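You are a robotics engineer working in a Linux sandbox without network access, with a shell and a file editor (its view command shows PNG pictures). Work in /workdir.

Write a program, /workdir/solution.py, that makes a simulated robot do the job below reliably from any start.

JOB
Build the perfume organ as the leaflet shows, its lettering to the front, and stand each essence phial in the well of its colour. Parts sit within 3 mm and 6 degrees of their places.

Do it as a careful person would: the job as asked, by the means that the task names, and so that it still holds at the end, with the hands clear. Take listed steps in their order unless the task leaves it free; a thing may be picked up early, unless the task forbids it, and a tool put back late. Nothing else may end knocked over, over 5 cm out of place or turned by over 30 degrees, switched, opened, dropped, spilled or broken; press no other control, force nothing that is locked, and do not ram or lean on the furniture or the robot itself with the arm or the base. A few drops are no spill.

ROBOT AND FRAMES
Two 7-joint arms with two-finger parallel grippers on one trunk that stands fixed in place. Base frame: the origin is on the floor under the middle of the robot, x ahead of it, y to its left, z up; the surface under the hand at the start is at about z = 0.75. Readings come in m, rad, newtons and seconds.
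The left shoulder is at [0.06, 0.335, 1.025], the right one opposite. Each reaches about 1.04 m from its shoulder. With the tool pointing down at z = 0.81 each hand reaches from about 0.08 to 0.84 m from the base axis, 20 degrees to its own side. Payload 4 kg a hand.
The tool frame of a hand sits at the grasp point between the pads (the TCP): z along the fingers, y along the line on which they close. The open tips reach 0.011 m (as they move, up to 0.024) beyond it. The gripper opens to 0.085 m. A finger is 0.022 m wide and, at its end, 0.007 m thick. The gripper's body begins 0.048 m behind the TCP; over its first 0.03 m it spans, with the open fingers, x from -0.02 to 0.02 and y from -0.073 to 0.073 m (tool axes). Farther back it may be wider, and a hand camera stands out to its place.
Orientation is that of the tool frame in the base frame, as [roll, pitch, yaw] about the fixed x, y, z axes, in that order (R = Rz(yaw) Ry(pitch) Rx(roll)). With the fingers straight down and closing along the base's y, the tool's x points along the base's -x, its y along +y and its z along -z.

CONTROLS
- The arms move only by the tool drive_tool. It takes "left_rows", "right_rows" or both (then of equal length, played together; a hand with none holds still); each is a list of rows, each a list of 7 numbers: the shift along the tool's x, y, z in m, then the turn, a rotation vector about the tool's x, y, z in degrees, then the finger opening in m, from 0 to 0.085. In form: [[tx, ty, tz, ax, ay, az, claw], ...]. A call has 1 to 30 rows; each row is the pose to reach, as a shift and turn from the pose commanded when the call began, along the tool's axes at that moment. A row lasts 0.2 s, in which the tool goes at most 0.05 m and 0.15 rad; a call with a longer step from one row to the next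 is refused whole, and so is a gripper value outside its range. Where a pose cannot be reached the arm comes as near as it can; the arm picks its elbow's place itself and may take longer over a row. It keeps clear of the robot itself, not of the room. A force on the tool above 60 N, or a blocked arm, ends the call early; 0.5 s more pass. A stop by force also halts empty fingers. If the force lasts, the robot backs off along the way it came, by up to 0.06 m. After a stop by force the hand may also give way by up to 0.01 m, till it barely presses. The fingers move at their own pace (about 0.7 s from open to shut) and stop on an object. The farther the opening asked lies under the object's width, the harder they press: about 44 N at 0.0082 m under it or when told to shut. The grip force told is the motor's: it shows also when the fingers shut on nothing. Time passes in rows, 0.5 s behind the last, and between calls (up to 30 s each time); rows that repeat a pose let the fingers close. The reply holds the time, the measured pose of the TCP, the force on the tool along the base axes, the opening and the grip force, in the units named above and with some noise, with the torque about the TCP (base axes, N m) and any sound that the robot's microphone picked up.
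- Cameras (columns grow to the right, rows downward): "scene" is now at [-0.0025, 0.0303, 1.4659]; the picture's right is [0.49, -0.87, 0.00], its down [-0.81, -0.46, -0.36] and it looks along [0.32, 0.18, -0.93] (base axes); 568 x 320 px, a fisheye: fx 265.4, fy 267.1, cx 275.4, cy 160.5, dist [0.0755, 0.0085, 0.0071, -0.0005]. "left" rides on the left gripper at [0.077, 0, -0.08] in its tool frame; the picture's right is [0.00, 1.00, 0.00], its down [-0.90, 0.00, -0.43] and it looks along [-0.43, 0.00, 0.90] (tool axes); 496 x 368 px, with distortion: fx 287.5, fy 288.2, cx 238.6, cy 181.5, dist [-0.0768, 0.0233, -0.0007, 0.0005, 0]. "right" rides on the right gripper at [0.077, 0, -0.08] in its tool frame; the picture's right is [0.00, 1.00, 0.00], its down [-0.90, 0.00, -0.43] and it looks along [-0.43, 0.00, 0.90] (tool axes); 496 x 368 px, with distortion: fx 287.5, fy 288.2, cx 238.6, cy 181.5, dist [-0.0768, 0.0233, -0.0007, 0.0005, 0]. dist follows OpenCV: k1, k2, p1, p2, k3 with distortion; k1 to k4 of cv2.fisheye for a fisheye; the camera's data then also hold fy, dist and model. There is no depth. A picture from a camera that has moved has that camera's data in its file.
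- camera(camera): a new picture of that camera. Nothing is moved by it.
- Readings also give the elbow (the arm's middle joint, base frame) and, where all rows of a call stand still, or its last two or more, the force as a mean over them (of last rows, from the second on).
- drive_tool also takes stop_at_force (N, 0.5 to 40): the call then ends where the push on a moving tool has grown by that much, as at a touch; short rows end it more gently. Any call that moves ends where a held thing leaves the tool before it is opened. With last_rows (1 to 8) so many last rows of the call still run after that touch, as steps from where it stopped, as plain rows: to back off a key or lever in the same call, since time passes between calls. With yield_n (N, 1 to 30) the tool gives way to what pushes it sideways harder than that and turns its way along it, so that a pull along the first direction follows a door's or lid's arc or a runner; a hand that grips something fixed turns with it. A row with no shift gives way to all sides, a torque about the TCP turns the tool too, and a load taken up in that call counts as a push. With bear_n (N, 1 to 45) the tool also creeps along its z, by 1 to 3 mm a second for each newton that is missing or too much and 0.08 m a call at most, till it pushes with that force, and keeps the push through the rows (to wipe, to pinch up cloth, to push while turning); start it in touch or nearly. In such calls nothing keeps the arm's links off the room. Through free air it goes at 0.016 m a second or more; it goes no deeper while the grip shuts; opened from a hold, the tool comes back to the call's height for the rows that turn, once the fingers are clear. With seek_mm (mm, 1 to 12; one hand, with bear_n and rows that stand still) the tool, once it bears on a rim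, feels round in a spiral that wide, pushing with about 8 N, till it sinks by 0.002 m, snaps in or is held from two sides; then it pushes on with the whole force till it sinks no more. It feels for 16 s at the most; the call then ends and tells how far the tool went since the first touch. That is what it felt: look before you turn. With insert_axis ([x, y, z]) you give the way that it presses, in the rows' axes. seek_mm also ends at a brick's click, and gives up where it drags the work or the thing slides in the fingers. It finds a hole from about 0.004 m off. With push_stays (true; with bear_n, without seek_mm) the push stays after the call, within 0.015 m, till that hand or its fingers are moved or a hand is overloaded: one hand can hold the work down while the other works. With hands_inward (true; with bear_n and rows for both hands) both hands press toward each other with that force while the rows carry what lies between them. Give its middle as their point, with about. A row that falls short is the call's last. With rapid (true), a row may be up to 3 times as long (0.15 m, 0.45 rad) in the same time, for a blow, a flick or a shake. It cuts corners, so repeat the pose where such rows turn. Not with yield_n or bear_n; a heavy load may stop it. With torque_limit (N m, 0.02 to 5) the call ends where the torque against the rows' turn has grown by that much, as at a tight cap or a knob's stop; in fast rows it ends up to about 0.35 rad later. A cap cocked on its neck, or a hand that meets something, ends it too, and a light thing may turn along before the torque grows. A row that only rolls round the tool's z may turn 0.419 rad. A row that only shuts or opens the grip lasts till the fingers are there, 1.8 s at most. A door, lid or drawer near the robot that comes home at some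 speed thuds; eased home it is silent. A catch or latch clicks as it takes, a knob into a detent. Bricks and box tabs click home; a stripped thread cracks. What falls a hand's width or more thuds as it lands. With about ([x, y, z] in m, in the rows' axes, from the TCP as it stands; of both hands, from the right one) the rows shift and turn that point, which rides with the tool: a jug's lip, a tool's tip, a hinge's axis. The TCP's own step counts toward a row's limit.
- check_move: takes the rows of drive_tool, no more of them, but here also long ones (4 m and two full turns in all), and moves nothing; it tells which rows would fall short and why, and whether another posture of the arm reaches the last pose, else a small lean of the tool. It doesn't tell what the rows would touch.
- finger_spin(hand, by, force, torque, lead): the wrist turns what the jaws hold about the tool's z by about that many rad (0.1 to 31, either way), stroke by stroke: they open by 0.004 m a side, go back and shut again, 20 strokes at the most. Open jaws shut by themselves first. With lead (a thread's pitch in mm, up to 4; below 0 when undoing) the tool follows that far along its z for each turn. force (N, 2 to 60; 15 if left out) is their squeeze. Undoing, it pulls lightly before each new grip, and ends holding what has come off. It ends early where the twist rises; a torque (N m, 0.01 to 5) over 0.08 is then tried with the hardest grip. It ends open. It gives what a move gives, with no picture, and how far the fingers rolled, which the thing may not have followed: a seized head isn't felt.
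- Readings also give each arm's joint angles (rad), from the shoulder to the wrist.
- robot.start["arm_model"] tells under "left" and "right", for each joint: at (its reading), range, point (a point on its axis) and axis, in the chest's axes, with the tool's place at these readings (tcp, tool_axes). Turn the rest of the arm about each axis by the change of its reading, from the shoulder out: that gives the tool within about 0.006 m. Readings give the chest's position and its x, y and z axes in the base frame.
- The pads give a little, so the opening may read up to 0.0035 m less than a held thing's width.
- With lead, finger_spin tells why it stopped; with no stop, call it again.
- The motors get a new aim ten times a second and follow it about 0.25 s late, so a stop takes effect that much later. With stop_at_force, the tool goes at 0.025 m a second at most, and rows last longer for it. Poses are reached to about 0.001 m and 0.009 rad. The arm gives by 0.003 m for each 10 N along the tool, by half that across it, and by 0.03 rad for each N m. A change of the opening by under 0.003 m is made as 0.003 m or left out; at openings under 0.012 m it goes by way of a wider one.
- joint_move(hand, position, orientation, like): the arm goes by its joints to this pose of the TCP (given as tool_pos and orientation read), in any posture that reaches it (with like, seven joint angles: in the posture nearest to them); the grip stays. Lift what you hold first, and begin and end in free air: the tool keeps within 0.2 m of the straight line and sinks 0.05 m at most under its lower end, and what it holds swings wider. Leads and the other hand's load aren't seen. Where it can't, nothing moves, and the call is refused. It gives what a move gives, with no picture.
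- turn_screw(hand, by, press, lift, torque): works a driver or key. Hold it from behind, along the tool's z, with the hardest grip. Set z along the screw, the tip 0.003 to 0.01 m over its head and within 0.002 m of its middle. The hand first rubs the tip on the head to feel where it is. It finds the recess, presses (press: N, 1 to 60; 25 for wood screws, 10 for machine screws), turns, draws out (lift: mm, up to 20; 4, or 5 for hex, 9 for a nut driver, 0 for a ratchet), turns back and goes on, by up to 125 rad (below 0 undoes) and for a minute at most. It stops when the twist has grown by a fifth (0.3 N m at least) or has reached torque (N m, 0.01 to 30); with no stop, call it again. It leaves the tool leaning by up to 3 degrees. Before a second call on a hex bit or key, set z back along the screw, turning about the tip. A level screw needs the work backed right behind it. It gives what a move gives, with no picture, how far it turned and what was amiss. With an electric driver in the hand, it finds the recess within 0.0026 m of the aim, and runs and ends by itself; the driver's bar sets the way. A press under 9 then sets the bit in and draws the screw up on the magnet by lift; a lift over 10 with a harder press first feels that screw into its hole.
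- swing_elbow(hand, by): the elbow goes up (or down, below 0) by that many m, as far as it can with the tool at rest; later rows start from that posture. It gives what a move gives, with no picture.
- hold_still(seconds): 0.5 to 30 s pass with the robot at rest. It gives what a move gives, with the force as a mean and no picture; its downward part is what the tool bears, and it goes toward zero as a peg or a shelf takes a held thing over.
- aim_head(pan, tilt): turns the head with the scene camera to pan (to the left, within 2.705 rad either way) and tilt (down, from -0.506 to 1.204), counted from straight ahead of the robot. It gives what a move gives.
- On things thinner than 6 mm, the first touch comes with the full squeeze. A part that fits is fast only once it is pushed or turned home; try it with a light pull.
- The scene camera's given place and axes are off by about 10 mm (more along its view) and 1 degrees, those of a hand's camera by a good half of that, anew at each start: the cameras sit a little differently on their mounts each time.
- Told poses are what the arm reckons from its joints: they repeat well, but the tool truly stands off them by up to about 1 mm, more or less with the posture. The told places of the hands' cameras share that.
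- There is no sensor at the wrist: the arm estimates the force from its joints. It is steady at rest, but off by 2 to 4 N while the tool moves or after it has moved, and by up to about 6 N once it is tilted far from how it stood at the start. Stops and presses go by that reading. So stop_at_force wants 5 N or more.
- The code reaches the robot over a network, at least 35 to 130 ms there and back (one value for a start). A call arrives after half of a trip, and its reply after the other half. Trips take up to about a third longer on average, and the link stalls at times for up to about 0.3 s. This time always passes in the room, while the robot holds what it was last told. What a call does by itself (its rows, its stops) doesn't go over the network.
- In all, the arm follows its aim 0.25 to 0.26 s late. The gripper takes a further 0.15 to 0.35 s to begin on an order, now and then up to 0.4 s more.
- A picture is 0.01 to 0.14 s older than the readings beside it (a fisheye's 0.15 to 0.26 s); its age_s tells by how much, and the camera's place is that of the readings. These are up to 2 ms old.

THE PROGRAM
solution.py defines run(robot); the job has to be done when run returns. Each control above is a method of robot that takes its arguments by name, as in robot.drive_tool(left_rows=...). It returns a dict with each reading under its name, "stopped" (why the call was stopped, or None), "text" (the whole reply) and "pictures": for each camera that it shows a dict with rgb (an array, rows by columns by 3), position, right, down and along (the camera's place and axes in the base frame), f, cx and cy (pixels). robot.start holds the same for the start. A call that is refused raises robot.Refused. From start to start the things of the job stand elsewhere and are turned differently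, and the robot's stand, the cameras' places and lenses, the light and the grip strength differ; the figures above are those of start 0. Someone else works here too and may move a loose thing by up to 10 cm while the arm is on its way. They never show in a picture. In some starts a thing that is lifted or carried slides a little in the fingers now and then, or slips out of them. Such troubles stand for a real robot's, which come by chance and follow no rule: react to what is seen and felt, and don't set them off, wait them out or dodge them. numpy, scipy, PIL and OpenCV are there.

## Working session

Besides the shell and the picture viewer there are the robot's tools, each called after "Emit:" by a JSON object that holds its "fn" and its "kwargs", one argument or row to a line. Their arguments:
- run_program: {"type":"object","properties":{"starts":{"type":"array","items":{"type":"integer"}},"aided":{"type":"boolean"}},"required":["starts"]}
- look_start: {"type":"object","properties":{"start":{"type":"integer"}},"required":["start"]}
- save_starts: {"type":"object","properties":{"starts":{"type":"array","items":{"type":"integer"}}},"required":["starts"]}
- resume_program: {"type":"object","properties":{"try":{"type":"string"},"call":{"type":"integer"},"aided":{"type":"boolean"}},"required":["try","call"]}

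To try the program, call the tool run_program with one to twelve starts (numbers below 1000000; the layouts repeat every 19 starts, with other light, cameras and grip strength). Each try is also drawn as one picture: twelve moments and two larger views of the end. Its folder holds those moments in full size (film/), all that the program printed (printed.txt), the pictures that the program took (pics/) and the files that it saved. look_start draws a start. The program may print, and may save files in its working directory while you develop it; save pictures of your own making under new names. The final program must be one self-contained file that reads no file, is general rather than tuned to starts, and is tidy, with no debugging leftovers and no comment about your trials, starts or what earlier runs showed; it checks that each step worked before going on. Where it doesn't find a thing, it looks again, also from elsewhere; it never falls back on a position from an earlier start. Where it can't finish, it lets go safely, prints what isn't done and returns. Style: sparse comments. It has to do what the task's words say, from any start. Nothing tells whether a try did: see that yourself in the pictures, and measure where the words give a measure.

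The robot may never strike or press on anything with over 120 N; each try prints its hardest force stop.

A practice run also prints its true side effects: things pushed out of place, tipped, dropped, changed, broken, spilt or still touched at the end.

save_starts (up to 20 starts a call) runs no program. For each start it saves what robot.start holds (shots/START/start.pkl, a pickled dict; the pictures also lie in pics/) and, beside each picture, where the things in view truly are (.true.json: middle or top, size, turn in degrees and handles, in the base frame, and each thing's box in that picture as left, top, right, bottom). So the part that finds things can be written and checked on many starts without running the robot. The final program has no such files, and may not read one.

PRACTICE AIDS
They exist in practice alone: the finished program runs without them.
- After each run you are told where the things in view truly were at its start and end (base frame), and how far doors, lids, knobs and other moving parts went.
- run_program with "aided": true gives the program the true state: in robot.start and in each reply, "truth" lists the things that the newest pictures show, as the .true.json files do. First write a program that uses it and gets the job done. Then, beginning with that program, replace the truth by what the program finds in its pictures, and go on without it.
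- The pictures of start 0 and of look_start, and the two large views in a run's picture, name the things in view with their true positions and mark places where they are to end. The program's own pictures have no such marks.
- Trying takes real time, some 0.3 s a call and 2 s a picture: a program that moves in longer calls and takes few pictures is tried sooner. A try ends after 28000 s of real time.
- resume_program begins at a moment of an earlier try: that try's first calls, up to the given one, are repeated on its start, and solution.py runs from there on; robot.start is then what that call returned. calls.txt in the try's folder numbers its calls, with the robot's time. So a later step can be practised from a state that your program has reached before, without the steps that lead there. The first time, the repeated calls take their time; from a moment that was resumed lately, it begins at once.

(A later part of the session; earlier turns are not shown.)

```bash
cd /workdir && cat src/g_arm.py src/h_grips.py src/i_moves.py; cat dev/dbg.py
```

```text
class Trouble(Exception):
    """A step did not go as planned; point, if given, is where to look anew."""

    def __init__(self, what, point=None):
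        super().__init__(what)
        self.point = point


class Arm:
    def __init__(self, robot, side):
        self.robot, self.side, self.sign = robot, side, 1 if side == 'left' else -1
        start = robot.start
        chest = pose(start['chest position'], np.transpose(start['chest axes']))
        self.joints = Joints(start['arm_model'][side], chest, self.sign)
        self.eye = Eye()
        self.slant = np.zeros(6)        # how the camera's told pose differs from the tool's readings
        self.note(start)
        self.aim, self.doubt, self.claw = self.told, 0.3, OPEN     # the pose last commanded, as far as known
        self.looks = 0
        self.held, self.grip = None, None
        self.hold, self.origin = None, None     # the held part's pose in the tool's frame, and where it can go back to

    def note(self, reply):
        def read(name):
            return np.array(reply[f'{self.side}_{name}'])
        self.told = pose(read('tool_pos'), Rotation.from_euler('xyz', read('orientation')).as_matrix())
        self.T = moved(self.told, self.slant)
        self.q, self.force, self.width = read('joint angles'), read('contact_force'), float(read('width'))

    def correct(self, by):
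        """Takes into account that the tool stands off its readings by this much."""
        self.eye.bias = self.eye.bias + by
        self.slant[:3] += by

    def play(self, poses, claw=None, **options):
        """Drives through the poses; returns why the arm stopped early, if it did."""
        self.claw = self.claw if claw is None else float(np.clip(claw, 0, OPEN))
        for first in range(0, len(poses), 24):
            part = [moved(T, -self.slant) for T in poses[first:first + 24]]
            rows = [[*d[:3], *np.degrees(d[3:]), self.claw] for d in (offset(self.aim, T) for T in part)]
            try:
                reply = self.robot.drive_tool(**{f'{self.side}_rows': np.array(rows).tolist()}, **options)
            except self.robot.Refused as refusal:
                raise Trouble(f'a move of the {self.side} arm was refused: {refusal}') from None
            self.note(reply)
            miss = offset(part[-1], self.told)
            if reply['stopped'] or 'bear_n' in options or norm(miss[:3]) > 0.012 or norm(miss[3:]) > 0.06:
                self.aim, self.doubt = self.told, 3.0
                self.check_hold('left the tool' in str(reply['stopped']))
                return reply['stopped'] or 'fell short'
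            self.doubt += 3.0 * (norm(miss[:3]) > 0.003)
            share = self.doubt / (self.doubt + 1) * (norm(self.force) < 6)
            self.aim, self.doubt = nudged(part[-1], share * miss), (1 - share) * self.doubt + 0.003
            self.check_hold()
        return None

    def check_hold(self, gone=False):
        if self.held:
            self.held.T = self.T @ self.hold
        if self.held and (gone or self.width < self.grip.width - 0.0045):
            part, self.held = self.held, None
            part.T = part.last = None
            self.fingers(self.grip.opening)
            raise Trouble(f'the {part.name} slipped out of the fingers', self.T[:3, 3])

    def drive(self, poses, retreat=False):
        """Drives through the poses; with retreat, it goes back the way it came if that fails."""
        way = [self.goal, self.goal, *poses]
        stopped = self.play(poses)
        if stopped and retreat:
            last = np.argmin([norm(change(self.T, T) * [1, 1, 1, 0.3, 0.3, 0.3]) for T in way[1:]])
            self.play(between(self.goal, way[last], step=0.012) + way[last::-1])
        if stopped:
            raise Trouble(f'the {self.side} arm stopped: {stopped}')

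    def strain(self, T):
        """How awkward the tool pose is for this arm."""
        wrist = self.joints.wrist(T)
        stretch, heading = norm(wrist), wrap(yaw_of(T) + 180 - EASY * self.sign)
        if stretch > 0.722 or norm(wrist[:2]) < 0.14 or T[2, 2] > -0.4:
            return np.inf
        return np.interp(stretch, (0.62, 0.69, 0.722), (0, 1.4, 4.5)) + (heading / 170) ** 4 + (T[2, 2] + 1) * 3

    def reaches(self, T, room=0.0):
        q = self.joints.posture(T) if self.strain(T) < np.inf else None
        return q is not None and self.joints.room(q) > room

    @property
    def hand(self):
        return Thing(hand_shape(max(self.claw, self.width)), self.T)

    @property
    def goal(self):
        return moved(self.aim, self.slant)

    def line(self, T, step=0.012):
        self.drive(between(self.goal, T, step=step))

    def sink(self, T, step=0.003, force=7, up=Z):
        """Goes down to T, or to a touch; any shift aside is made at once."""
        drop = (self.goal - T)[:3, 3] @ up
        above = shifted(T, max(drop - 0.0015, 0) * up)
        return self.play(between(self.goal, above, step=0.003) + between(above, T, step=step), stop_at_force=force)

    def rise(self, by):
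        self.line(shifted(self.goal, by * Z))

    def fingers(self, claw):
        self.play([self.goal], claw)

    def unwind(self, T):
        """Goes to T by the joints, into an easy posture; for free air only."""
        q = self.joints.posture(T)
        if q is None:
            return
        T = moved(T, -self.slant)
        try:
            self.note(self.robot.joint_move(hand=self.side, position=T[:3, 3].tolist(), like=q.tolist(),
                                            orientation=Rotation.from_matrix(T[:3, :3]).as_euler('xyz').tolist()))
        except self.robot.Refused:
            return
        self.aim, self.doubt = self.told, 1.0
        self.check_hold()

    def look(self, exact=False):
        """exact: after a move straight up or down, which leaves the arm on its commanded pose."""
        view = View(self.robot.camera(camera=self.side)['pictures'][self.side], self.eye, self.width)
        self.looks += 1
        seen(self, view)  # DBG
        self.slant += change(self.T, view.tool) / min(self.looks, 5)
        self.T = view.tool
        if exact:
            self.aim, self.doubt = moved(self.T, -self.slant), 0.0
        return view


# ---------------------------------------------------------------- grips

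# T: the tool in the part's frame; sunk: the fingers go into the part's own wells
Grip = collections.namedtuple('Grip', 'T width opening cost sunk', defaults=[False])
PAD = 0.008                     # from a finger's tip to the middle of its pad
SLIGHT = (0, 15, -15, 30, -30, 42)


def grips(rest, point, width, headings, tilts=SLIGHT, cost=0.0):
    """Roomy and narrow grips with the pads at this point (mm) of a part that rests so, or just clear of the table."""
    found, width = [], width * MM
    for heading, tilt in itertools.product(headings, tilts):
        R, pads = aimed(heading, tilt), apply(rest, np.array(point) * MM)
        pads[2] = max(pads[2], 2.5 * MM + 0.011 * abs(R[2, 0]) + PAD * abs(R[2, 2]))
        T = inverse(rest) @ pose(pads - (tip_reach(width) - PAD) * R[:, 2], R)
        found += [Grip(T, width, width + play, cost + extra + (tilt / 25) ** 2 + 0.3 * (tilt < 0))
                  for play, extra in ((0.014, 0), (0.007, 1.5))]
    return found


UPRIGHT = np.eye(4)
GRIPS = {
    CHEEK: grips(UPRIGHT, (0, 28, 70), 10, [90], (12, 20, 30, 40, 50)) + grips(UPRIGHT, (0, 0, 38), 10, [90], cost=1.5)
    + grips(UPRIGHT, (0, 71, 142), 10, [90, -90], cost=4)
    + [grip for rest in CHEEK.rests[1:] for z in (118, 145) for grip in grips(rest, (0, 72, z), 18, [0, 180], (0, -20))],
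    TIER: [grip for z in (0, 13, 16) for grip in grips(UPRIGHT, (0, 0, z), 44, [0, 180], cost=z / 12)]
    + [grip._replace(opening=0.043, sunk=True) for grip in grips(UPRIGHT, (0, 0, 15), 24, [90, -90], [0], 5.5)[::2]],
    CREST: grips(UPRIGHT, (-32, 0, 30), 12, [0]) + grips(UPRIGHT, (32, 0, 30), 12, [180])
    + [grip for rest in (CREST.rests[1], CREST.rests[1] @ HALF_TURN) for x in (-76, -50, 50, 76)
       for grip in grips(rest, (x, 0, 23), 46, [0, 180], (0, 20, -20), abs(x) / 100)],
    PHIAL: grips(UPRIGHT, (0, 0, 51), 20, [0], SLIGHT + (55,))
    + grips(PHIAL.rests[1], (0, 0, 50), 20, [90], (-35, -45, -55)) + grips(PHIAL.rests[1], (0, 0, 20), 25, [90, -90])
    + grips(PHIAL.rests[1], (0, 0, PHIAL_TOP / 2), PHIAL_TOP, [0, 180], cost=2),
    POT: grips(UPRIGHT, (0, 0, 21), 24, [0], (0, 15, -15)) + grips(UPRIGHT, (0, 0, 23.5), 24, [0], (30, -30, 42, 55))
    + grips(POT.rests[1], (0, 0, 23.5), 24, [90], (-35, -45)) + grips(POT.rests[1], (0, 0, 16), 24, [90, -90]),
}
SPINS = [pose(R=turn(Z, angle)) for angle in range(0, 360, 30)]

# pick, place: poses of the part, which for a round one include how it is spun
Plan = collections.namedtuple('Plan', 'arm grip pick place cost')


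def backed(T, by):
    return shifted(T, -by * T[:3, 2])


def apart(first, second):
    """Whether two hands can take up and leave these grips on one part."""
    def hand(grip, back):
        return Thing(hand_shape(grip.opening), backed(grip.T, back))

    return first.T[:3, 2] @ second.T[:3, 2] < 0.6 and all(
        hand(first, a).distance(apply(other.T, other.shape.skin)) > 0.012
        for a, b in ((0, 0), (0, 0.035), (0.035, 0)) for other in [hand(second, b)])


class Planner:
    """Chooses the arms and the grips that take a part from where it is to another pose with most room."""

    def __init__(self, scene, arms, part, shunned=()):
        self.arms, self.part, self.room, self.shunned = arms, part, Room(scene, part), shunned
        self.grips = sorted(GRIPS[part.shape], key=lambda grip: grip.cost)

    def crowding(self, at, grip):
        """How tight it is for the open hand to come down on the part at this pose."""
        T, hand, shape = at @ grip.T, hand_shape(grip.opening), self.part.shape
        shut = hand_shape(grip.width)
        if min(apply(T, shut.corners)[:, 2].min() - bottom(shape, at), self.room.gap(shut, T)) < 1.5 * MM:
            return np.inf
        least = FAR
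        for up in (0, 0.012, 0.035, HOVER):
            own = FAR if grip.sunk else hand.distance(apply(inverse(shifted(T, up * Z)) @ at, shape.skin))
            least = min(least, self.room.gap(hand, shifted(T, up * Z)), 2 * own)
            if least < 1.5 * MM:
                return np.inf
        raised = shifted(at, 0.016 * Z)
        return 0.008 / least + 12 * self.room.screened(apply(raised, shape.inner), raised @ grip.T)

    def best(self, arm, at, grip):
        """The cost and the spin of the part that are best for this grip."""
        spins = [at @ spin for spin in SPINS] if self.part.shape.period == 0 else [at]
        best = np.inf, None
        penalty = 3 * sum(plan.arm is arm and np.allclose(plan.grip.T[:3, :3], grip.T[:3, :3]) for plan in self.shunned)
        for strain, T in sorted(((arm.strain(shifted(T @ grip.T, HOVER * Z)), T) for T in spins), key=lambda pair: pair[0]):
            if strain < best[0] and abs((T @ grip.T)[2, 1]) < 0.25:
                snagged = not grip.sunk and bottom(hand_shape(grip.opening), T @ grip.T) < self.part.snag
                cost = strain + penalty + 6 * snagged + self.crowding(T, grip)
                if cost < best[0] and arm.reaches(T @ grip.T):
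                    best = cost, T
        return best

    def passable(self, plan):
        start, end = (shifted(T @ plan.grip.T, 0.04 * Z) for T in (plan.pick, plan.place))
        bodies = [(hand_shape(plan.grip.width), np.eye(4)), (self.part.shape, inverse(plan.grip.T))]
        q = plan.arm.joints.posture(start)
        return q is not None and route(self.room, bodies, plan.arm.joints, q, start, end) is not None

    def direct(self, end):
        """One plan that does it, as a list; empty if there is none."""
        found, least = [], np.inf
        for grip, arm in itertools.product(self.grips, self.arms):
            if grip.cost + 1.5 < least:
                first, pick = self.best(arm, self.part.T, grip)
                second, place = self.best(arm, end, grip) if pick is not None else (np.inf, None)
                plan = Plan(arm, grip, pick, place, grip.cost + first + second)
                if plan.cost < least and self.passable(plan):
                    found, least = [plan], plan.cost
        return found

    def handed(self, end):
        """Two plans that pass the part from hand to hand in the air; empty if there are none."""
        def options(at):
            return [Plan(arm, grip, T, T, grip.cost + cost) for grip, arm in itertools.product(self.grips, self.arms)
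                    for cost, T in [self.best(arm, at, grip)] if T is not None]

        pairs = [(a, b) for a, b in itertools.product(options(self.part.T), options(end)) if a.arm is not b.arm]
        for giving, taking in sorted(pairs, key=lambda pair: pair[0].cost + pair[1].cost)[:200]:
            for T in itertools.islice(self.meetings(giving, taking), 3 * apart(giving.grip, taking.grip)):
                plans = [giving._replace(place=T), taking._replace(pick=T)]
                if all(map(self.passable, plans)):
                    return plans
        return []

    def meetings(self, giving, taking):
        """Poses of the part, low and in free air, at which both hands slant down to it from their own sides."""
        a, b, shape = giving.grip.T[:3, 2], taking.grip.T[:3, 2], self.part.shape
        across, up = -giving.arm.sign * unit(a - b), -unit(a + b)
        for z, x, y, yaw in itertools.product(np.arange(0.92, 1.13, 0.04), (0.42, 0.34, 0.5), (0, -0.12, 0.12), (0, 25, -25)):
            R = turn(Z, yaw) @ np.array([np.cross(across, up), across, up])
            T = pose([x, y, z] - R @ shape.ball[0], R)
            tools = [(plan, backed(T @ plan.grip.T, back)) for plan in (giving, taking) for back in (0, HOVER)]
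            if (self.room.leeway(shape, T) > 0.03
                    and all(self.room.leeway(hand_shape(plan.grip.opening), tool) > 0.03 for plan, tool in tools)
                    and all(plan.arm.reaches(tool, 0.25) for plan, tool in tools)):
                yield T

# ---------------------------------------------------------------- getting about and looking

SURVEY = [(0.36, -0.36), (0.52, -0.40), (0.60, -0.24), (0.40, -0.16), (0.34, 0.0), (0.54, 0.0)]
MIDDLE = 0.1                    # the y about which the left arm mirrors the survey
WOOD_SPOTS = np.array([(x, y, BOARD) for x in range(-90, 91, 10) for y in range(-60, 101, 10)]) * MM


class Workshop:
    def __init__(self, robot):
        self.robot, self.scene = robot, Scene()
        self.arms = [Arm(robot, 'right'), Arm(robot, 'left')]

    def other(self, arm):
        return self.arms[arm is self.arms[0]]

    def route(self, arm, end):
        room = Room(self.scene, arm.held, hands=[self.other(arm).hand])
        bodies = [(arm.hand.shape, np.eye(4))] + [(part.shape, arm.hold) for part in [arm.held] if part]
        return route(room, bodies, arm.joints, arm.q, arm.goal, end)

    def travel(self, arm, end):
        """Takes the hand to this pose; returns whether there was a way."""
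        if not self.other(arm).held or arm.held:
            self.park(self.other(arm))
        return self.reach(arm, end)

    def reach(self, arm, end):
        way = self.route(arm, end)
        if way is None or abs(arm.joints.swivel(arm.q) - SWIVEL) > (55 if arm.held else 22):
            self.unwind(arm)
            way = self.route(arm, end)
        if way is not None:
            arm.drive(way, retreat=True)
        return way is not None

    def unwind(self, arm):
        """High above the table, brings the arm into an easy posture."""
        high = arm.joints.perch(arm.goal, 1.13)
        way = self.route(arm, high)
        # Out of a tight spot it feels its way up, then rights the tool.
        for T in (shifted(arm.goal, 0.04 * Z), pose(arm.goal[:3, 3] + 0.14 * Z, high[:3, :3])):
            if way is None and arm.goal[2, 3] < 1.1:
                dbg(' NOTE escape', arm.side, arm.goal[:3, 3] * 1000)  # DBG
                arm.play(between(arm.goal, T, step=0.005), stop_at_force=10)
                way = self.route(arm, high)
        if way is not None:
            arm.drive(way, retreat=True)
            dbg(' NOTE unwind', arm.side, arm.held.name) if arm.held else 0  # DBG
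            arm.unwind(high)

    def park(self, arm):
        spot = pose([0.42, 0.56 * arm.sign, 1.12], aimed(180))
        if norm(arm.T[:3, 3] - spot[:3, 3]) > 0.03 and not self.reach(arm, spot):
            raise Trouble(f'the {arm.side} arm finds no way aside')

    def inspect(self, arm, point, distance, headings):
        """Pictures of a point from several sides."""
        views, room = [], Room(self.scene)
        for heading in headings:
            for farther, tilt in itertools.product((0, 0.03, 0.07, 0.12, 0.18), (0, -20, 20, 35)):
                T = watching(point, distance + farther, aimed(heading * arm.sign, tilt))
                if arm.strain(T) < 4 and room.leeway(hand_shape(OPEN), T) > 0.02 and arm.reaches(T):
                    if self.travel(arm, T):
                        views.append(arm.look())
                    break
        return views

    def sweep(self, arm, shift=0.0):
        """Pictures of this arm's side of the table, from straight above."""
        views, R = [], aimed(90 * arm.sign, -25)
        for x, y in SURVEY:
            eye = np.array([x + shift, MIDDLE - y if arm.sign > 0 else y, 1.2])
            if self.travel(arm, pose(eye - R @ MOUNT[:3, 3], R)):
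                views.append(arm.look())
        return views

    def acquaint(self, arm):
        """Pictures of this arm's side and of the base, and the base's pose in each; they calibrate its camera."""
        views, base, height = [], self.scene.base, self.scene.level
        for shift in (0.0, 0.08, -0.08):
            views += self.sweep(arm, shift)
            near = find_base(views, height)
            if near is not None:
                views += self.inspect(arm, near[:3, 3] + 0.02 * Z, 0.4, (20, 110, 190, 260))
                sightings = {view: inverse(view.T) @ found.T for view in views for found in base_near(view, near, height)}
                base.T = level(near)
                if calibrate(arm.eye, base, sightings) > 4:
                    woods = [view.colour(apply(base.T, WOOD_SPOTS)) for view in sightings]
                    arm.eye.gain = BASE_RGB / np.median([wood for wood in woods if wood is not None], 0)
                    return views, sightings
        raise Trouble('the base is not found')

    def survey(self):
        """Finds everything, and calibrates both hand cameras on the base."""
        scene, base, views, sightings = self.scene, self.scene.base, [], {}
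        for arm in self.arms:
            own, sightings[arm] = self.acquaint(arm)
            views += own
        scene.level = base.T[2, 3]
        scene.search(views)
        places = {}
        for arm in self.arms[::-1]:
            for view in self.inspect(arm, base.T[:3, 3] + 0.02 * Z, 0.21, (260, 190, 110, 20)):
                sightings[arm][view] = inverse(view.T) @ base.T
            calibrate(arm.eye, base, sightings[arm])
            dbg('cal', arm.side, len(sightings[arm]), offset(np.eye(4), arm.eye.fix) * 1000, base.T[:3, 3] * 1000, yaw_of(base.T))  # DBG
            places[arm] = base.T[:3, 3]
        for arm in self.arms:
            gap = places[self.other(arm)] - places[arm]
            if norm(gap) < 4 * MM:
                arm.correct(gap / 2)
                base.T = pose(places[arm] + gap / 2, base.T[:3, :3])
        scene.level = base.T[2, 3]

# ---- development only
import pickle, time, traceback
np.set_printoptions(precision=1,suppress=True,linewidth=200)
_T=[]; _L=[]; _V=[]; _K=[]; _N=[0,0]; _R=[None]
def dbg(*a): _L.append(' '.join(str(x) for x in a))
def calls(): return _N[0]
def seen(arm,view):
    view.n=len(_V); p=dict(_R[0]); p['rgb']=cv2.imencode('.png',p['rgb'])[1]
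    _V.append(dict(side=arm.side,pic=p,width=arm.width,fix=arm.eye.fix,bias=arm.eye.bias,gain=arm.eye.gain,call=_N[0],told=arm.told,q=arm.q,world={t.name:t.T for t in _J[0].scene.things},held=arm.held and arm.held.name,grip=arm.hold))
def keep(view,label,things,others):
    nm={BASE:'BASE',CHEEK:'CHEEK',TIER:'TIER',CREST:'CREST',PHIAL:'PHIAL',POT:'POT',LEAFLET:'LEAFLET'}
    _K.append((view.n,label,[(nm[t.shape],t.T) for t in things]))
class _Spy:
    def __init__(s,r): s.r=r; s.start=r.start; s.Refused=r.Refused; s.truth={}
    def __getattr__(s,n):
        def f(**k):
            rep=getattr(s.r,n)(**k); _N[0]+=1
            if n=='camera': _R[0]=rep['pictures'][k['camera']]
            if 'sound' in rep['text'].lower() or 'thud' in rep['text'].lower(): dbg('  SOUND',_N[0],[l for l in rep['text'].split('\n') if 'sound' in l.lower() or 'thud' in l.lower()])
            if 'out of reach' in rep['text']: dbg('  NOTE SHORT',_N[0],[l for l in rep['text'].split('\n') if 'out of reach' in l])
            s.last=rep; s.stop=rep.get('stopped') if n!='camera' else getattr(s,'stop',None); _T.append((_N[0],n,rep.get('time_s'),rep.get('stopped'),[rep.get(a+b) for a in ('left_','right_') for b in ('tool_pos','width','contact_force')])); _N[1]=rep.get('time_s',_N[1])
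            return rep
        return f
_J=[None]; _init=Job.__init__
def _i(self,robot): _J[0]=self; _init(self,robot)
Job.__init__=_i
_run=run
def run(robot):
    t0=time.time()
    try: _run(_Spy(robot))
    except Exception: dbg(traceback.format_exc()); print(traceback.format_exc()[-600:])
    print('calls',_N[0],'sim',_N[1],'pics',len(_V),'real %.0f'%(time.time()-t0))
    open('log.txt','w').write('\n'.join(_L)+'\n'); pickle.dump(dict(views=_V,keep=_K,calls=_T),open('views.pkl','wb'))
def BIAS(part): return np.zeros(3)
```

```bash
cd /workdir && awk '/^right cheek right 2.0 call 87/{p=1} p{print; n++} n>62{exit}' runs/039_start111/log.txt | cut -c1-190
```

```text
right cheek right 2.0 call 87
  confirm right cheek [35] 0.84 0.81 198 hue 0.0 [ 1.2 -0.3 -0.2  0.6  0.5 -6.4]
    nb yellow phial 35 0.93 84
    nb green phial 35 0.92 86
    nb purple phial 35 0.86 86
    nb brown phial 35 0.87 86
  confirm right cheek [36] 0.80 0.79 188 hue 0.1 [-0.1  0.1  0.3  0.1  1.4  2.4]
   refit | 0.68 0.70 166 [ 0.2  0.   0.1 -0.4 -0.7  1.5] | 0.67 0.59 169 [ 0.3  0.1  0.2  2.4 -1.9  1.3]
  confirm right cheek [37] 0.68 0.70 166 hue 0.1 [-0.2 -0.   0.1  0.4  0.7  1.5]
 grip 9.9 [ 0.2 -0.6  2.4]
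   refit | 0.43 0.10 117 [-0.4  0.5 -0.1 -0.   0.3 -0.6] | 0.63 0.37 133 [  -0.4   -9.8  -12.5 -121.9    0.7   -1.6]
 hand 38 0.43 0.10 117 [-0.4  0.3  0.2 -0.2  0.   0.6]
 seat 0.99 119 [ 0.9  0.   0.2  0.1 -0.1  0.5]
   refit | 0.47 0.08 116 [-0.8 -1.3 -1.  -0.2  0.5 -0.4] | 0.65 0.54 114 [-0.8 -4.1 -3.7 16.5  0.9 -0.6]
 hand 39 0.47 0.08 116 [ 1.4  0.8  0.7 -0.4  0.2  0.5]
 seat 0.98 113 [ 0.1 -0.1  0.1  0.1 -0.  -0.3]
   refit | 0.50 0.10 116 [ -0.   -1.4   0.2 -12.3   0.8  -1.4] | 0.63 0.26 132 [  -0.   -17.4   -5.8 -162.8    2.    -2.7]
 hand 40 0.50 0.10 116 [ 0.3 -0.1  0.  -0.5 12.3  1.5]
 high 20.8 [ -0.4  -2.4  19.8 -12.4  -0.2   0.8]
 BLOCKED [-0.4 -1.1 19.5  0.5 -1.3  2.2] [0.5 1.  0.7] stopped in row 4 (
 SEEK [  1.5  -1.6  18.2 -17.    4.5   8.9] [-1.4  1.5  3.9] None
   refit | 0.35 0.33 124 [ -0.8  -4.7   1.7 -52.4  -0.   -0.9] | 0.51 0.41 126 [ -0.8  14.2  -4.  290.    4.3  -3. ]
 SLID 41 0.35 0.33 124 [ 0.1  0.7 -0.3  0.1 52.4  0.8]
 high 25.7 [  0.6  -6.3  20.1 -69.3   3.8   8.7]
   refit | 0.41 0.38 124 [-0.1 -0.1 -0.3  0.   0.5 -1.1] | 0.52 0.51 129 [-0.4  4.4 -8.  73.   4.1 -4.7]
 hand 42 0.41 0.38 124 [ 0.2  0.   0.3 -0.1 -0.   1.2]
 seat 0.98 109 [ 0.2 -0.3 -0.1  0.1  0.   0.5]
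   refit | 0.43 0.36 115 [ 0.4 -0.6  0.8 -2.3  0.8 -1.2] | 0.58 0.29 134 [  0.2  -1.5 -11.2   0.9   3.4  -3.8]
 hand 43 0.43 0.36 115 [ 0.2 -0.5 -0.8 -0.5  2.3  1.4]
 seat 0.98 109 [-0.2  0.2 -0.1  0.1  0.  -0.1]
   refit | 0.44 0.38 113 [ 0.1 -0.2  0.4 -0.7  0.7 -1.4] | 0.60 0.52 124 [-0.2  4.7 -9.7 65.1  3.7 -4.5]
 hand 44 0.44 0.38 113 [-0.  -0.2 -0.4 -0.3  0.7  1.5]
 high 25.4 [-0.   0.3 25.2 -2.3 -0.1  0.8]
 BLOCKED [ 0.  -0.5 24.8 -2.  -1.3  2.8] [ 1.3 -0.5  0.7] stopped in row 4 (
 SEEK [  1.   -0.4  23.8   3.4   1.5 -12.4] [4.8 0.5 5.7] None
   refit | 0.47 0.38 125 [-0.7  0.2 -0.2  1.7  0.7 -0.4] | 0.57 0.53 125 [-0.8  3.1 -3.5 69.7  2.3 -1.3]
 hand 45 0.47 0.38 125 [-0.   0.7  0.1 -0.5 -1.7  0.6]
 high 24.1 [  0.1   0.8  23.8   3.8   1.9 -12.8]
   refit | 0.38 0.38 125 [ 0.  -0.  -0.4  0.8 -0.1 -0.6] | 0.56 0.47 135 [  0.8   6.5 -18.1  46.    4.3  -4.3]
 hand 46 0.38 0.38 125 [ 0.2 -0.   0.3  0.3 -0.8  0.5]
 seat 0.98 109 [ 0.3  0.2  0.1  0.1 -0.   0.3]
   refit | 0.42 0.32 113 [ 0.8  0.5 -1.3  3.   0.4 -0.3] | 0.68 0.53 117 [ 0.7  4.3 -8.5 58.1  1.7 -1.6]
 SLID 47 0.68 0.53 117 [  2.7  -0.9   6.6  -0.7 -58.1   2.1]
 seat 0.98 110 [-0.1 -0.2 -0.   0.1  0.  -0.2]
   refit | 0.62 0.39 118 [ 0.3  3.9 -4.2 55.8  0.8  0.1] | 0.77 0.68 136 [  0.5   4.7 -10.   26.    1.2  -0.9]
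 SLID 48 0.62 0.39 118 [  1.9  -0.4   2.4  -0.2 -55.8   0.2]
 high 18.0 [-0.6  5.2 13.4 56.6  5.7  1.6]
 BLOCKED [-0.9  0.5 17.8  1.3  5.2  2.3] [-0.3  0.2  0.9] stopped in row 4 (
 SEEK [ 0.   3.7 10.8 56.1 -0.9  9.8] [ 1.1 -0.2  6.2] None
   refit | 0.62 0.45 118 [-0.2  3.2 -3.4 37.6  1.1 -0.9] | 0.80 0.70 134 [-0.2  2.9 -5.8 -0.7  3.  -3.6]
 SLID 49 0.62 0.45 118 [  0.9   0.1   2.2  -0.6 -37.6   1.2]
 high 15.4 [-0.5  8.1  7.9 93.1  0.7  9.1]
   refit | 0.70 0.44 121 [ 0.4  0.6 -1.3  0.2 -0.5  0.6] | 0.86 0.86 131 [  0.5  -0.7  -2.4 -45.3  -0.4   0.5]
 hand 50 0.70 0.44 121 [-0.4 -0.3  1.3  0.4 -0.2 -0.7]
 seat 0.97 133 [ 0.2 -0.1  0.1 -0.  -0.   0.8]
   refit | 0.62 0.40 122 [-0.3 -0.1 -0.1 -1.1  0.4 -0.1] | 0.75 0.61 133 [ -0.2  -1.2  -0.9 -40.7   0.5  -0.7]
 hand 51 0.62 0.40 122 [-0.   0.2  0.1 -0.4  1.1  0.1]
 seat 0.99 115 [ 0.1  0.1 -0.   0.   0.   0.3]
   refit | 0.45 0.43 123 [  0.   -0.7  -0.  -17.6  -0.2   0. ] | 0.68 0.26 129 [  -0.2  -14.8    6.6 -199.9    0.2   -3.2]
 SLID 52 0.68 0.26 129 [ -4.3   0.    1.9  -2.  199.9   2.2]
 high 26.6 [  -0.4  -15.2   10.6 -197.3   -2.9   -8.4]
 BLOCKED [-0.   0.3  3.8  2.1 -3.  -5. ] [1.  0.8 0.1] stopped in row 14 
 SEEK [  -2.   -17.     8.5 -197.7   -5.9  -33.9] [ 0.1 -2.8  5.3] None
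```

```bash
cd /workdir && awk '/^right cheek right 2.0 call 83/{p=1} p{print; n++} n>105{exit}' runs/039_start114/log.txt | cut -c1-190; cat dev/rv.py
```

```text
right cheek right 2.0 call 83
  confirm right cheek [35] 0.80 0.78 202 hue 0.2 [ 1.5  0.6  0.1  0.3 -0.1 -7.4]
    nb yellow phial 35 0.89 84
    nb purple phial 35 0.88 86
  confirm right cheek [36] 0.79 0.75 193 hue 0.1 [-0.3  0.3  0.1 -0.3  3.9  1. ]
  confirm right cheek [37] 0.76 0.76 177 hue 0.2 [-0.3  0.3  0.1  0.1  0.9  3.6]
 grip 10.1 [-0.9 -0.1  1.1]
   refit | 0.63 0.57 115 [-0.4 -0.3  0.7 -0.3  0.2 -0.3] | 0.59 0.55 115 [-0.5 -0.2  0.9  2.7  0.9 -1. ]
 hand 38 0.63 0.57 115 [ 0.1  0.4 -0.7 -0.1  0.3  0.4]
 seat 0.94 111 [ 0.5 -0.1 -0.1  0.2 -0.  -0.8]
   refit | 0.58 0.50 116 [ 0.1 -0.1  0.2  0.1 -0.   0.1] | 0.62 0.60 115 [-0.1 -0.1  0.4  1.5 -0.7  0.7]
 hand 39 0.58 0.50 116 [ 0.1 -0.1 -0.2 -0.  -0.1 -0.1]
 seat 0.93 108 [-0.2 -0.1 -0.   0.   0.   0.7]
   refit | 0.39 0.33 115 [-0.4 -0.   0.2  1.3  0.3 -0.4] | 0.67 0.28 111 [ -0.8  -7.1   6.7 -28.9  -1.1   1.4]
 SLID 40 0.67 0.28 111 [ 3.3  0.9 -6.7  0.8 28.9 -1.6]
 high 10.5 [ -1.6  -7.4   7.9 -32.8   2.9   0.3]
 BLOCKED [-0.6 -0.5  1.1 -5.4  5.1 -0.7] [-1.4  0.6  1.3] stopped in row 16 
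 SEEK [ -2.1  -7.    7.1 -25.1  -1.   -5.4] [ 0.5 -1.3  4.2] None
   refit | 0.60 0.27 109 [  0.1  -0.9   0.6 -12.1  -0.5   0.6] | 0.60 0.27 109 [  0.1  -1.2   0.9 -12.7  -1.1   1.3]
 hand 41 0.60 0.27 109 [-0.1 -0.  -0.2  0.4 12.1 -0.7]
 high 10.5 [ -2.   -7.7   7.5 -37.   -1.8  -4.4]
   refit | 0.35 0.23 109 [-0.4 -0.7  0.5 -0.9  0.7 -1.2] | 0.67 0.61 113 [ 0.7  7.7 -6.3 36.3 -0.1 -0.7]
 SLID 42 0.67 0.61 113 [ -3.4  -0.7   6.3   0.1 -36.3   0.6]
 seat 0.93 107 [ 0.2  0.4  0.  -0.  -0.   0.2]
   refit | 0.74 0.69 113 [ 0.   0.  -0.1 -0.1  0.  -0.4] | 0.74 0.68 113 [ 0.   0.  -0.2 -0.9  0.1 -0.8]
 hand 43 0.74 0.69 113 [-0.  -0.   0.2  0.1  0.1  0.4]
 seat 0.95 112 [ 0.1 -0.1 -0.1  0.2  0.   0.8]
   refit | 0.36 0.25 113 [-0.5 -0.1  0.1 -1.   0.5 -0.3] | 0.68 0.26 108 [ -0.9  -7.3   6.7 -32.8  -0.   -0.8]
 SLID 44 0.68 0.26 108 [ 3.2  0.9 -6.7  0.2 32.8  0.8]
 high 10.4 [ -1.2  -7.    7.6 -33.8   1.5   0.4]
 BLOCKED [-0.2 -0.3  0.8 -1.1  1.2  1.2] [-0.5 -0.9  1.3] stopped in row 16 
 SEEK [ -1.6  -7.4   7.4 -28.8  10.2 -11.5] [-0.8  2.9  4.8] None
   refit | 0.55 0.22 109 [  0.2  -2.2   1.1 -23.8  -0.9   1. ] | 0.60 0.25 109 [  0.1  -3.3   2.3 -23.5  -1.8   2.2]
 SLID 45 0.55 0.22 109 [ 0.3 -0.1 -0.5  0.6 23.8 -1.2]
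 high 12.9 [ -1.4  -8.9   8.6 -52.2   8.6 -10. ]
   refit | 0.39 0.20 118 [-0.5 -0.5  0.7  0.1  0.7 -1.3] | 0.61 0.56 113 [ 0.4  9.6 -6.8 54.9  0.2 -1.1]
 hand 46 0.39 0.20 118 [ 0.4  0.4 -0.8 -0.3 -0.1  1.4]
 seat 0.93 102 [-0.  -0.   0.   0.1  0.  -0.9]
   refit | 0.55 0.20 118 [-0.  -0.6  0.4 -0.8 -0.1 -0.3] | 0.62 0.21 112 [-0.  -0.1  0.5 12.2  0.3 -1.3]
 hand 47 0.55 0.20 118 [ 0.4  0.  -0.5  0.2  0.8  0.3]
 seat 0.97 104 [ 0.  -0.1 -0.1  0.2  0.  -0.1]
   refit | 0.58 0.29 117 [-0.  -1.   0.7 -4.9  0.  -0.4] | 0.70 0.66 113 [ 1.  10.6 -8.2 50.7 -0.4 -0. ]
 hand 48 0.58 0.29 117 [ 0.4  0.  -0.7  0.1  4.9  0.4]
 high 16.0 [-1.2 -0.5 15.5 -6.3  8.9  0.7]
 BLOCKED [-0.9 -0.8 14.8 -0.2  9.3  1.3] [-1.5  2.   0.7] stopped in row 4 (
 SEEK [ -1.1  -4.1  14.3   1.7 -15.    6.2] [1.1 0.  6.9] None
   refit | 0.58 0.18 118 [ 0.   1.1 -0.1 11.   0.4 -1.2] | 0.61 0.16 110 [ 0.   1.3 -0.  16.1  0.7 -2.4]
 hand 49 0.58 0.18 118 [ -0.3  -0.1  -0.1  -0.  -11.    1.2]
 high 15.1 [ -1.   -1.7  14.   12.  -13.8   5.8]
   refit | 0.39 0.17 114 [-0.5 -0.7  1.  -1.6  0.1 -0.7] | 0.59 0.54 113 [ 0.8 10.4 -8.4 42.6 -0.4 -0.3]
 hand 50 0.39 0.17 114 [ 0.3  0.5 -1.   0.1  1.6  0.7]
 seat 0.94 103 [0.2 0.  0.  0.  0.  0.2]
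   refit | 0.56 0.21 118 [ 0.5  0.2 -0.4  1.1 -0.3  0.2] | 0.60 0.25 114 [ 0.6  1.1 -1.2  1.9 -0.6  0.2]
 hand 51 0.56 0.21 118 [-0.  -0.5  0.4  0.3 -1.1 -0.3]
 seat 0.97 103 [-0.  -0.  -0.1  0.   0.  -0. ]
   refit | 0.56 0.19 118 [ 0.   0.2 -0.   4.6 -0.3 -0.1] | 0.60 0.22 115 [ 0.  -0.8  0.4 -8.2 -1.1  0.2]
 hand 52 0.56 0.19 118 [ 0.1 -0.  -0.2  0.3 -4.6  0. ]
 high 16.3 [-1.   1.8 15.8  6.3  5.4  0.6]
 BLOCKED [-1.   0.4 15.8  1.2  5.5  0.9] [-4.   1.9  2.4] stopped in row 5 (
 SEEK [ -2.2  -0.   15.    4.9   2.4 -10. ] [-1.5  0.7  6.9] None
   refit | 0.52 0.22 109 [ 0.5  0.9 -0.4  3.9 -0.9  1.7] | 0.59 0.18 108 [  0.7  -0.3  -2.7 -37.6  -1.3   1.6]
 hand 53 0.52 0.22 109 [-0.5 -0.4  0.4  0.4 -3.9 -1.9]
 high 15.2 [-1.7  1.9 14.6  7.6  1.4 -8.5]
TROUBLE 133 ('the right cheek does not go in',) None
   refit | 0.49 0.19 114 [-0.8 -1.2  1.  -0.8  0.5 -1.1] | 0.70 0.57 119 [ 0.6 11.6 -8.  80.4 -1.   0.1]
 SLID 54 0.70 0.57 119 [ -3.7  -0.5   6.8   1.  -80.4  -0.6]
  confirm right cheek [55] 0.77 0.73 203 hue 0.2 [ 0.  -0.1  0.1 -1.1 -1.1 -4. ]
  confirm left cheek [56, 57, 58, 59, 60, 61] 0.80 0.72 925 hue 0.4 [ 0.1 -0.8 -0.6 -1.7 -4.   7.1]
  confirm base [56, 57, 58, 59, 60, 61] 0.88 0.82 3457 hue 0.0 [-0.5 -0.6 -0.  -3.2 -1.1 -0.6]
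  confirm orange phial [56, 57, 58, 59, 60, 61] 0.91 0.87 336 hue 0.1 [ 0.1  0.   0.2 -3.8  0.7 -0. ]
  confirm red phial [56, 57, 58, 59, 60, 61] 0.89 0.83 215 hue 0.3 [ 0.3  0.3  0.2 -2.5  1.4 -0.1]
  confirm grey phial [56, 57, 58, 59, 60, 61] 0.76 0.71 262 hue 0.0 [ 0.1  0.3  0.5 -2.2  0.  -0. ]
right cheek right 2.6 call 154
  confirm right cheek [62] 0.79 0.79 210 hue 0.1 [ 0.1  0.1 -0.  -0.4 -1.2 -3. ]
    nb yellow phial 62 0.91 86
    nb purple phial 62 0.85 86
  confirm right cheek [63] 0.76 0.78 192 hue 0.3 [-0.1 -0.3 -0.4 -0.3  1.   3.3]
  confirm right cheek [64] 0.76 0.80 168 hue 0.7 [-0.1 -0.2 -0.3 -0.1  0.3  2.2]
 grip 10.1 [-1.4 -1.1  1.4]
   refit | 0.41 0.29 101 [-1.6  1.8  1.1  1.8 -0.5  0.2] | 0.56 0.13 91 [  -1.7  -18.8   13.1 -271.1   -1.1   -1.6]
 SLID 65 0.41 0.29 101 [-1.9  1.7 -0.5  0.4 -1.8 -0.3]
 seat 0.97 105 [ 0.4  0.4 -0.   0.2  0.  -0.8]
   refit | 0.36 0.30 103 [-0.9 -0.5  0.4 -1.4  0.7 -0.7] | 0.44 0.51 94 [  -0.9  -23.1    3.6 -314.1    1.6   -1.5]
 hand 66 0.36 0.30 103 [ 0.3  0.8 -0.5 -0.4  1.4  0.9]
 seat 0.95 105 [ 0.2  0.1 -0.1  0.2  0.   0.4]
   refit | 0.39 0.36 100 [  0.3  -2.3   1.9 -39.6   0.2  -0.3] | 0.44 0.39 101 [   0.3   -8.5    3.5 -193.    -0.1   -1. ]
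 SLID 67 0.39 0.36 100 [-1.3 -0.3 -0.6 -0.1 39.6  0.4]
 high 32.1 [ -0.7  -0.7  29.1 -36.7   4.1   3. ]
 BLOCKED [-0.6  1.5 27.4  3.8  3.4  2.5] [-0.4 -0.7  1.5] stopped in row 5 (
TROUBLE 174 ('the right cheek slipped out of the fingers',) None
  confirm left cheek [68, 69, 70, 71, 72, 73] 0.78 0.66 462 hue 0.6 [ 0.1  0.1 -0.4 -1.   0.1 -2.2]
  confirm base [68, 69, 70, 71, 72, 73] 0.76 0.73 2487 hue 0.0 [-0.5 -0.8 -0.1 -1.9  1.7  1.1]
  confirm yellow phial [68, 69, 70, 71, 72, 73] 0.94 0.93 258 hue 0.1 [ 0.2 -0.2 -0.6 -2.4 -0.1  0. ]
  confirm green phial [68, 69, 70, 71, 72, 73] 0.88 0.80 355 hue 0.3 [ 0.3 -0.1 -0.3 -2.1  1.3 -0. ]
  confirm white phial [68, 69, 70, 71, 72, 73] 0.86 0.81 278 hue 0.0 [ 0.2 -0.1 -0.2 -0.6  1.2 -0. ]
  confirm orange phial [68, 69, 70, 71, 72, 73] 0.92 0.90 441 hue 0.5 [ 0.2 -0.3 -0.7 -1.7  0.7 -0.2]
  confirm red phial [68, 69, 70, 71, 72, 73] 0.90 0.88 333 hue 0.1 [-0.1 -0.7 -0.8 -1.9  1.9 -0.2]
  confirm purple phial [68, 69, 70, 71, 72, 73] 0.94 0.91 251 hue 0.0 [ 0.1 -0.3 -0.6 -2.3  0.2 -0. ]
  confirm pink phial [68, 69, 70, 71, 72, 73] 0.88 0.82 433 hue 0.0 [ 0.2 -0.2 -0.3 -2.3  2.1 -0. ]
  confirm blue phial [68, 69, 70, 71, 72, 73] 0.92 0.88 209 hue 0.0 [-0.3 -0.3 -0.9 -1.4  1.2 -0. ]
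  confirm brown phial [68, 69, 70, 71, 72, 73] 0.85 0.79 236 hue 0.0 [ 0.1 -0.3 -0.6 -1.8  0.   0. ]
  confirm black phial [68, 69, 70, 71, 72, 73] 0.83 0.72 322 hue 0.0 [ 0.2 -0.  -0.4 -1.7  1.7  0. ]
  confirm teal phial [68, 69, 70, 71, 72, 73] 0.88 0.84 325 hue 0.4 [ 0.1 -0.2 -0.9 -2.7  0.6  0. ]
  confirm grey phial [68, 69, 70, 71, 72, 73] 0.80 0.72 398 hue 0.0 [ 0.2 -0.5 -0.7 -1.5  0.8 -0.2]
  confirm strip pot [68, 69, 70, 71, 72, 73] 0.83 0.78 271 hue 0.1 [ 0.7 -0.3 -0.9 -0.5 -0.4 -0. ]
   refit | 0.35 0.34 1079 [ -0.9   0.3  -0.3  -1.1  -0.5 -10.6] | 0.76 0.72 1051 [   1.1    0.5    0.2    3.1 -133.9   -2. ]
# usage: rv.py run_dir out n n n ...  : overlays of the logged views
exec(open('/workdir/dev/load.py').read())
def views(d):
    D=pickle.load(open(d+'/views.pkl','rb')); V=[]
    for e in D['views']:
        p=dict(e['pic']); p['rgb']=cv2.imdecode(p['rgb'],1); eye=Eye(); eye.fix,eye.gain,eye.bias=e['fix'],e['gain'],e.get('bias',np.zeros(3)); v=View(p,eye,e['width']); v.e=e; v.n=len(V); v.side=e['side']; v.keep=[]; v.label=''; V.append(v)
    for n,l,th in D['keep']: V[n].keep=[Thing(globals()[s],T) for s,T in th]; V[n].label=l
    return V
def scene_of(v):
    S=Scene()
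    for t in S.things: t.T=v.e['world'][t.name]
    return S
if __name__=='__main__':
    V=views(sys.argv[1]); s=float(sys.argv[2]); ns=[int(a) for a in sys.argv[3:]]
    mont([overlay(V[n],V[n].keep,s) for n in ns],'/workdir/v/a.png',max(1,min(len(ns),int(4/s))),labels=['%d %s'%(n%len(V),V[n].label) for n in ns])
```

```bash
cd /workdir && python3 dev/rv.py runs/039_start114 2 38 39 40 43 && cp v/a.png v/b.png && python3 dev/rv.py runs/039_start111 2 37 38 39 50
```

```text
(no output)
```

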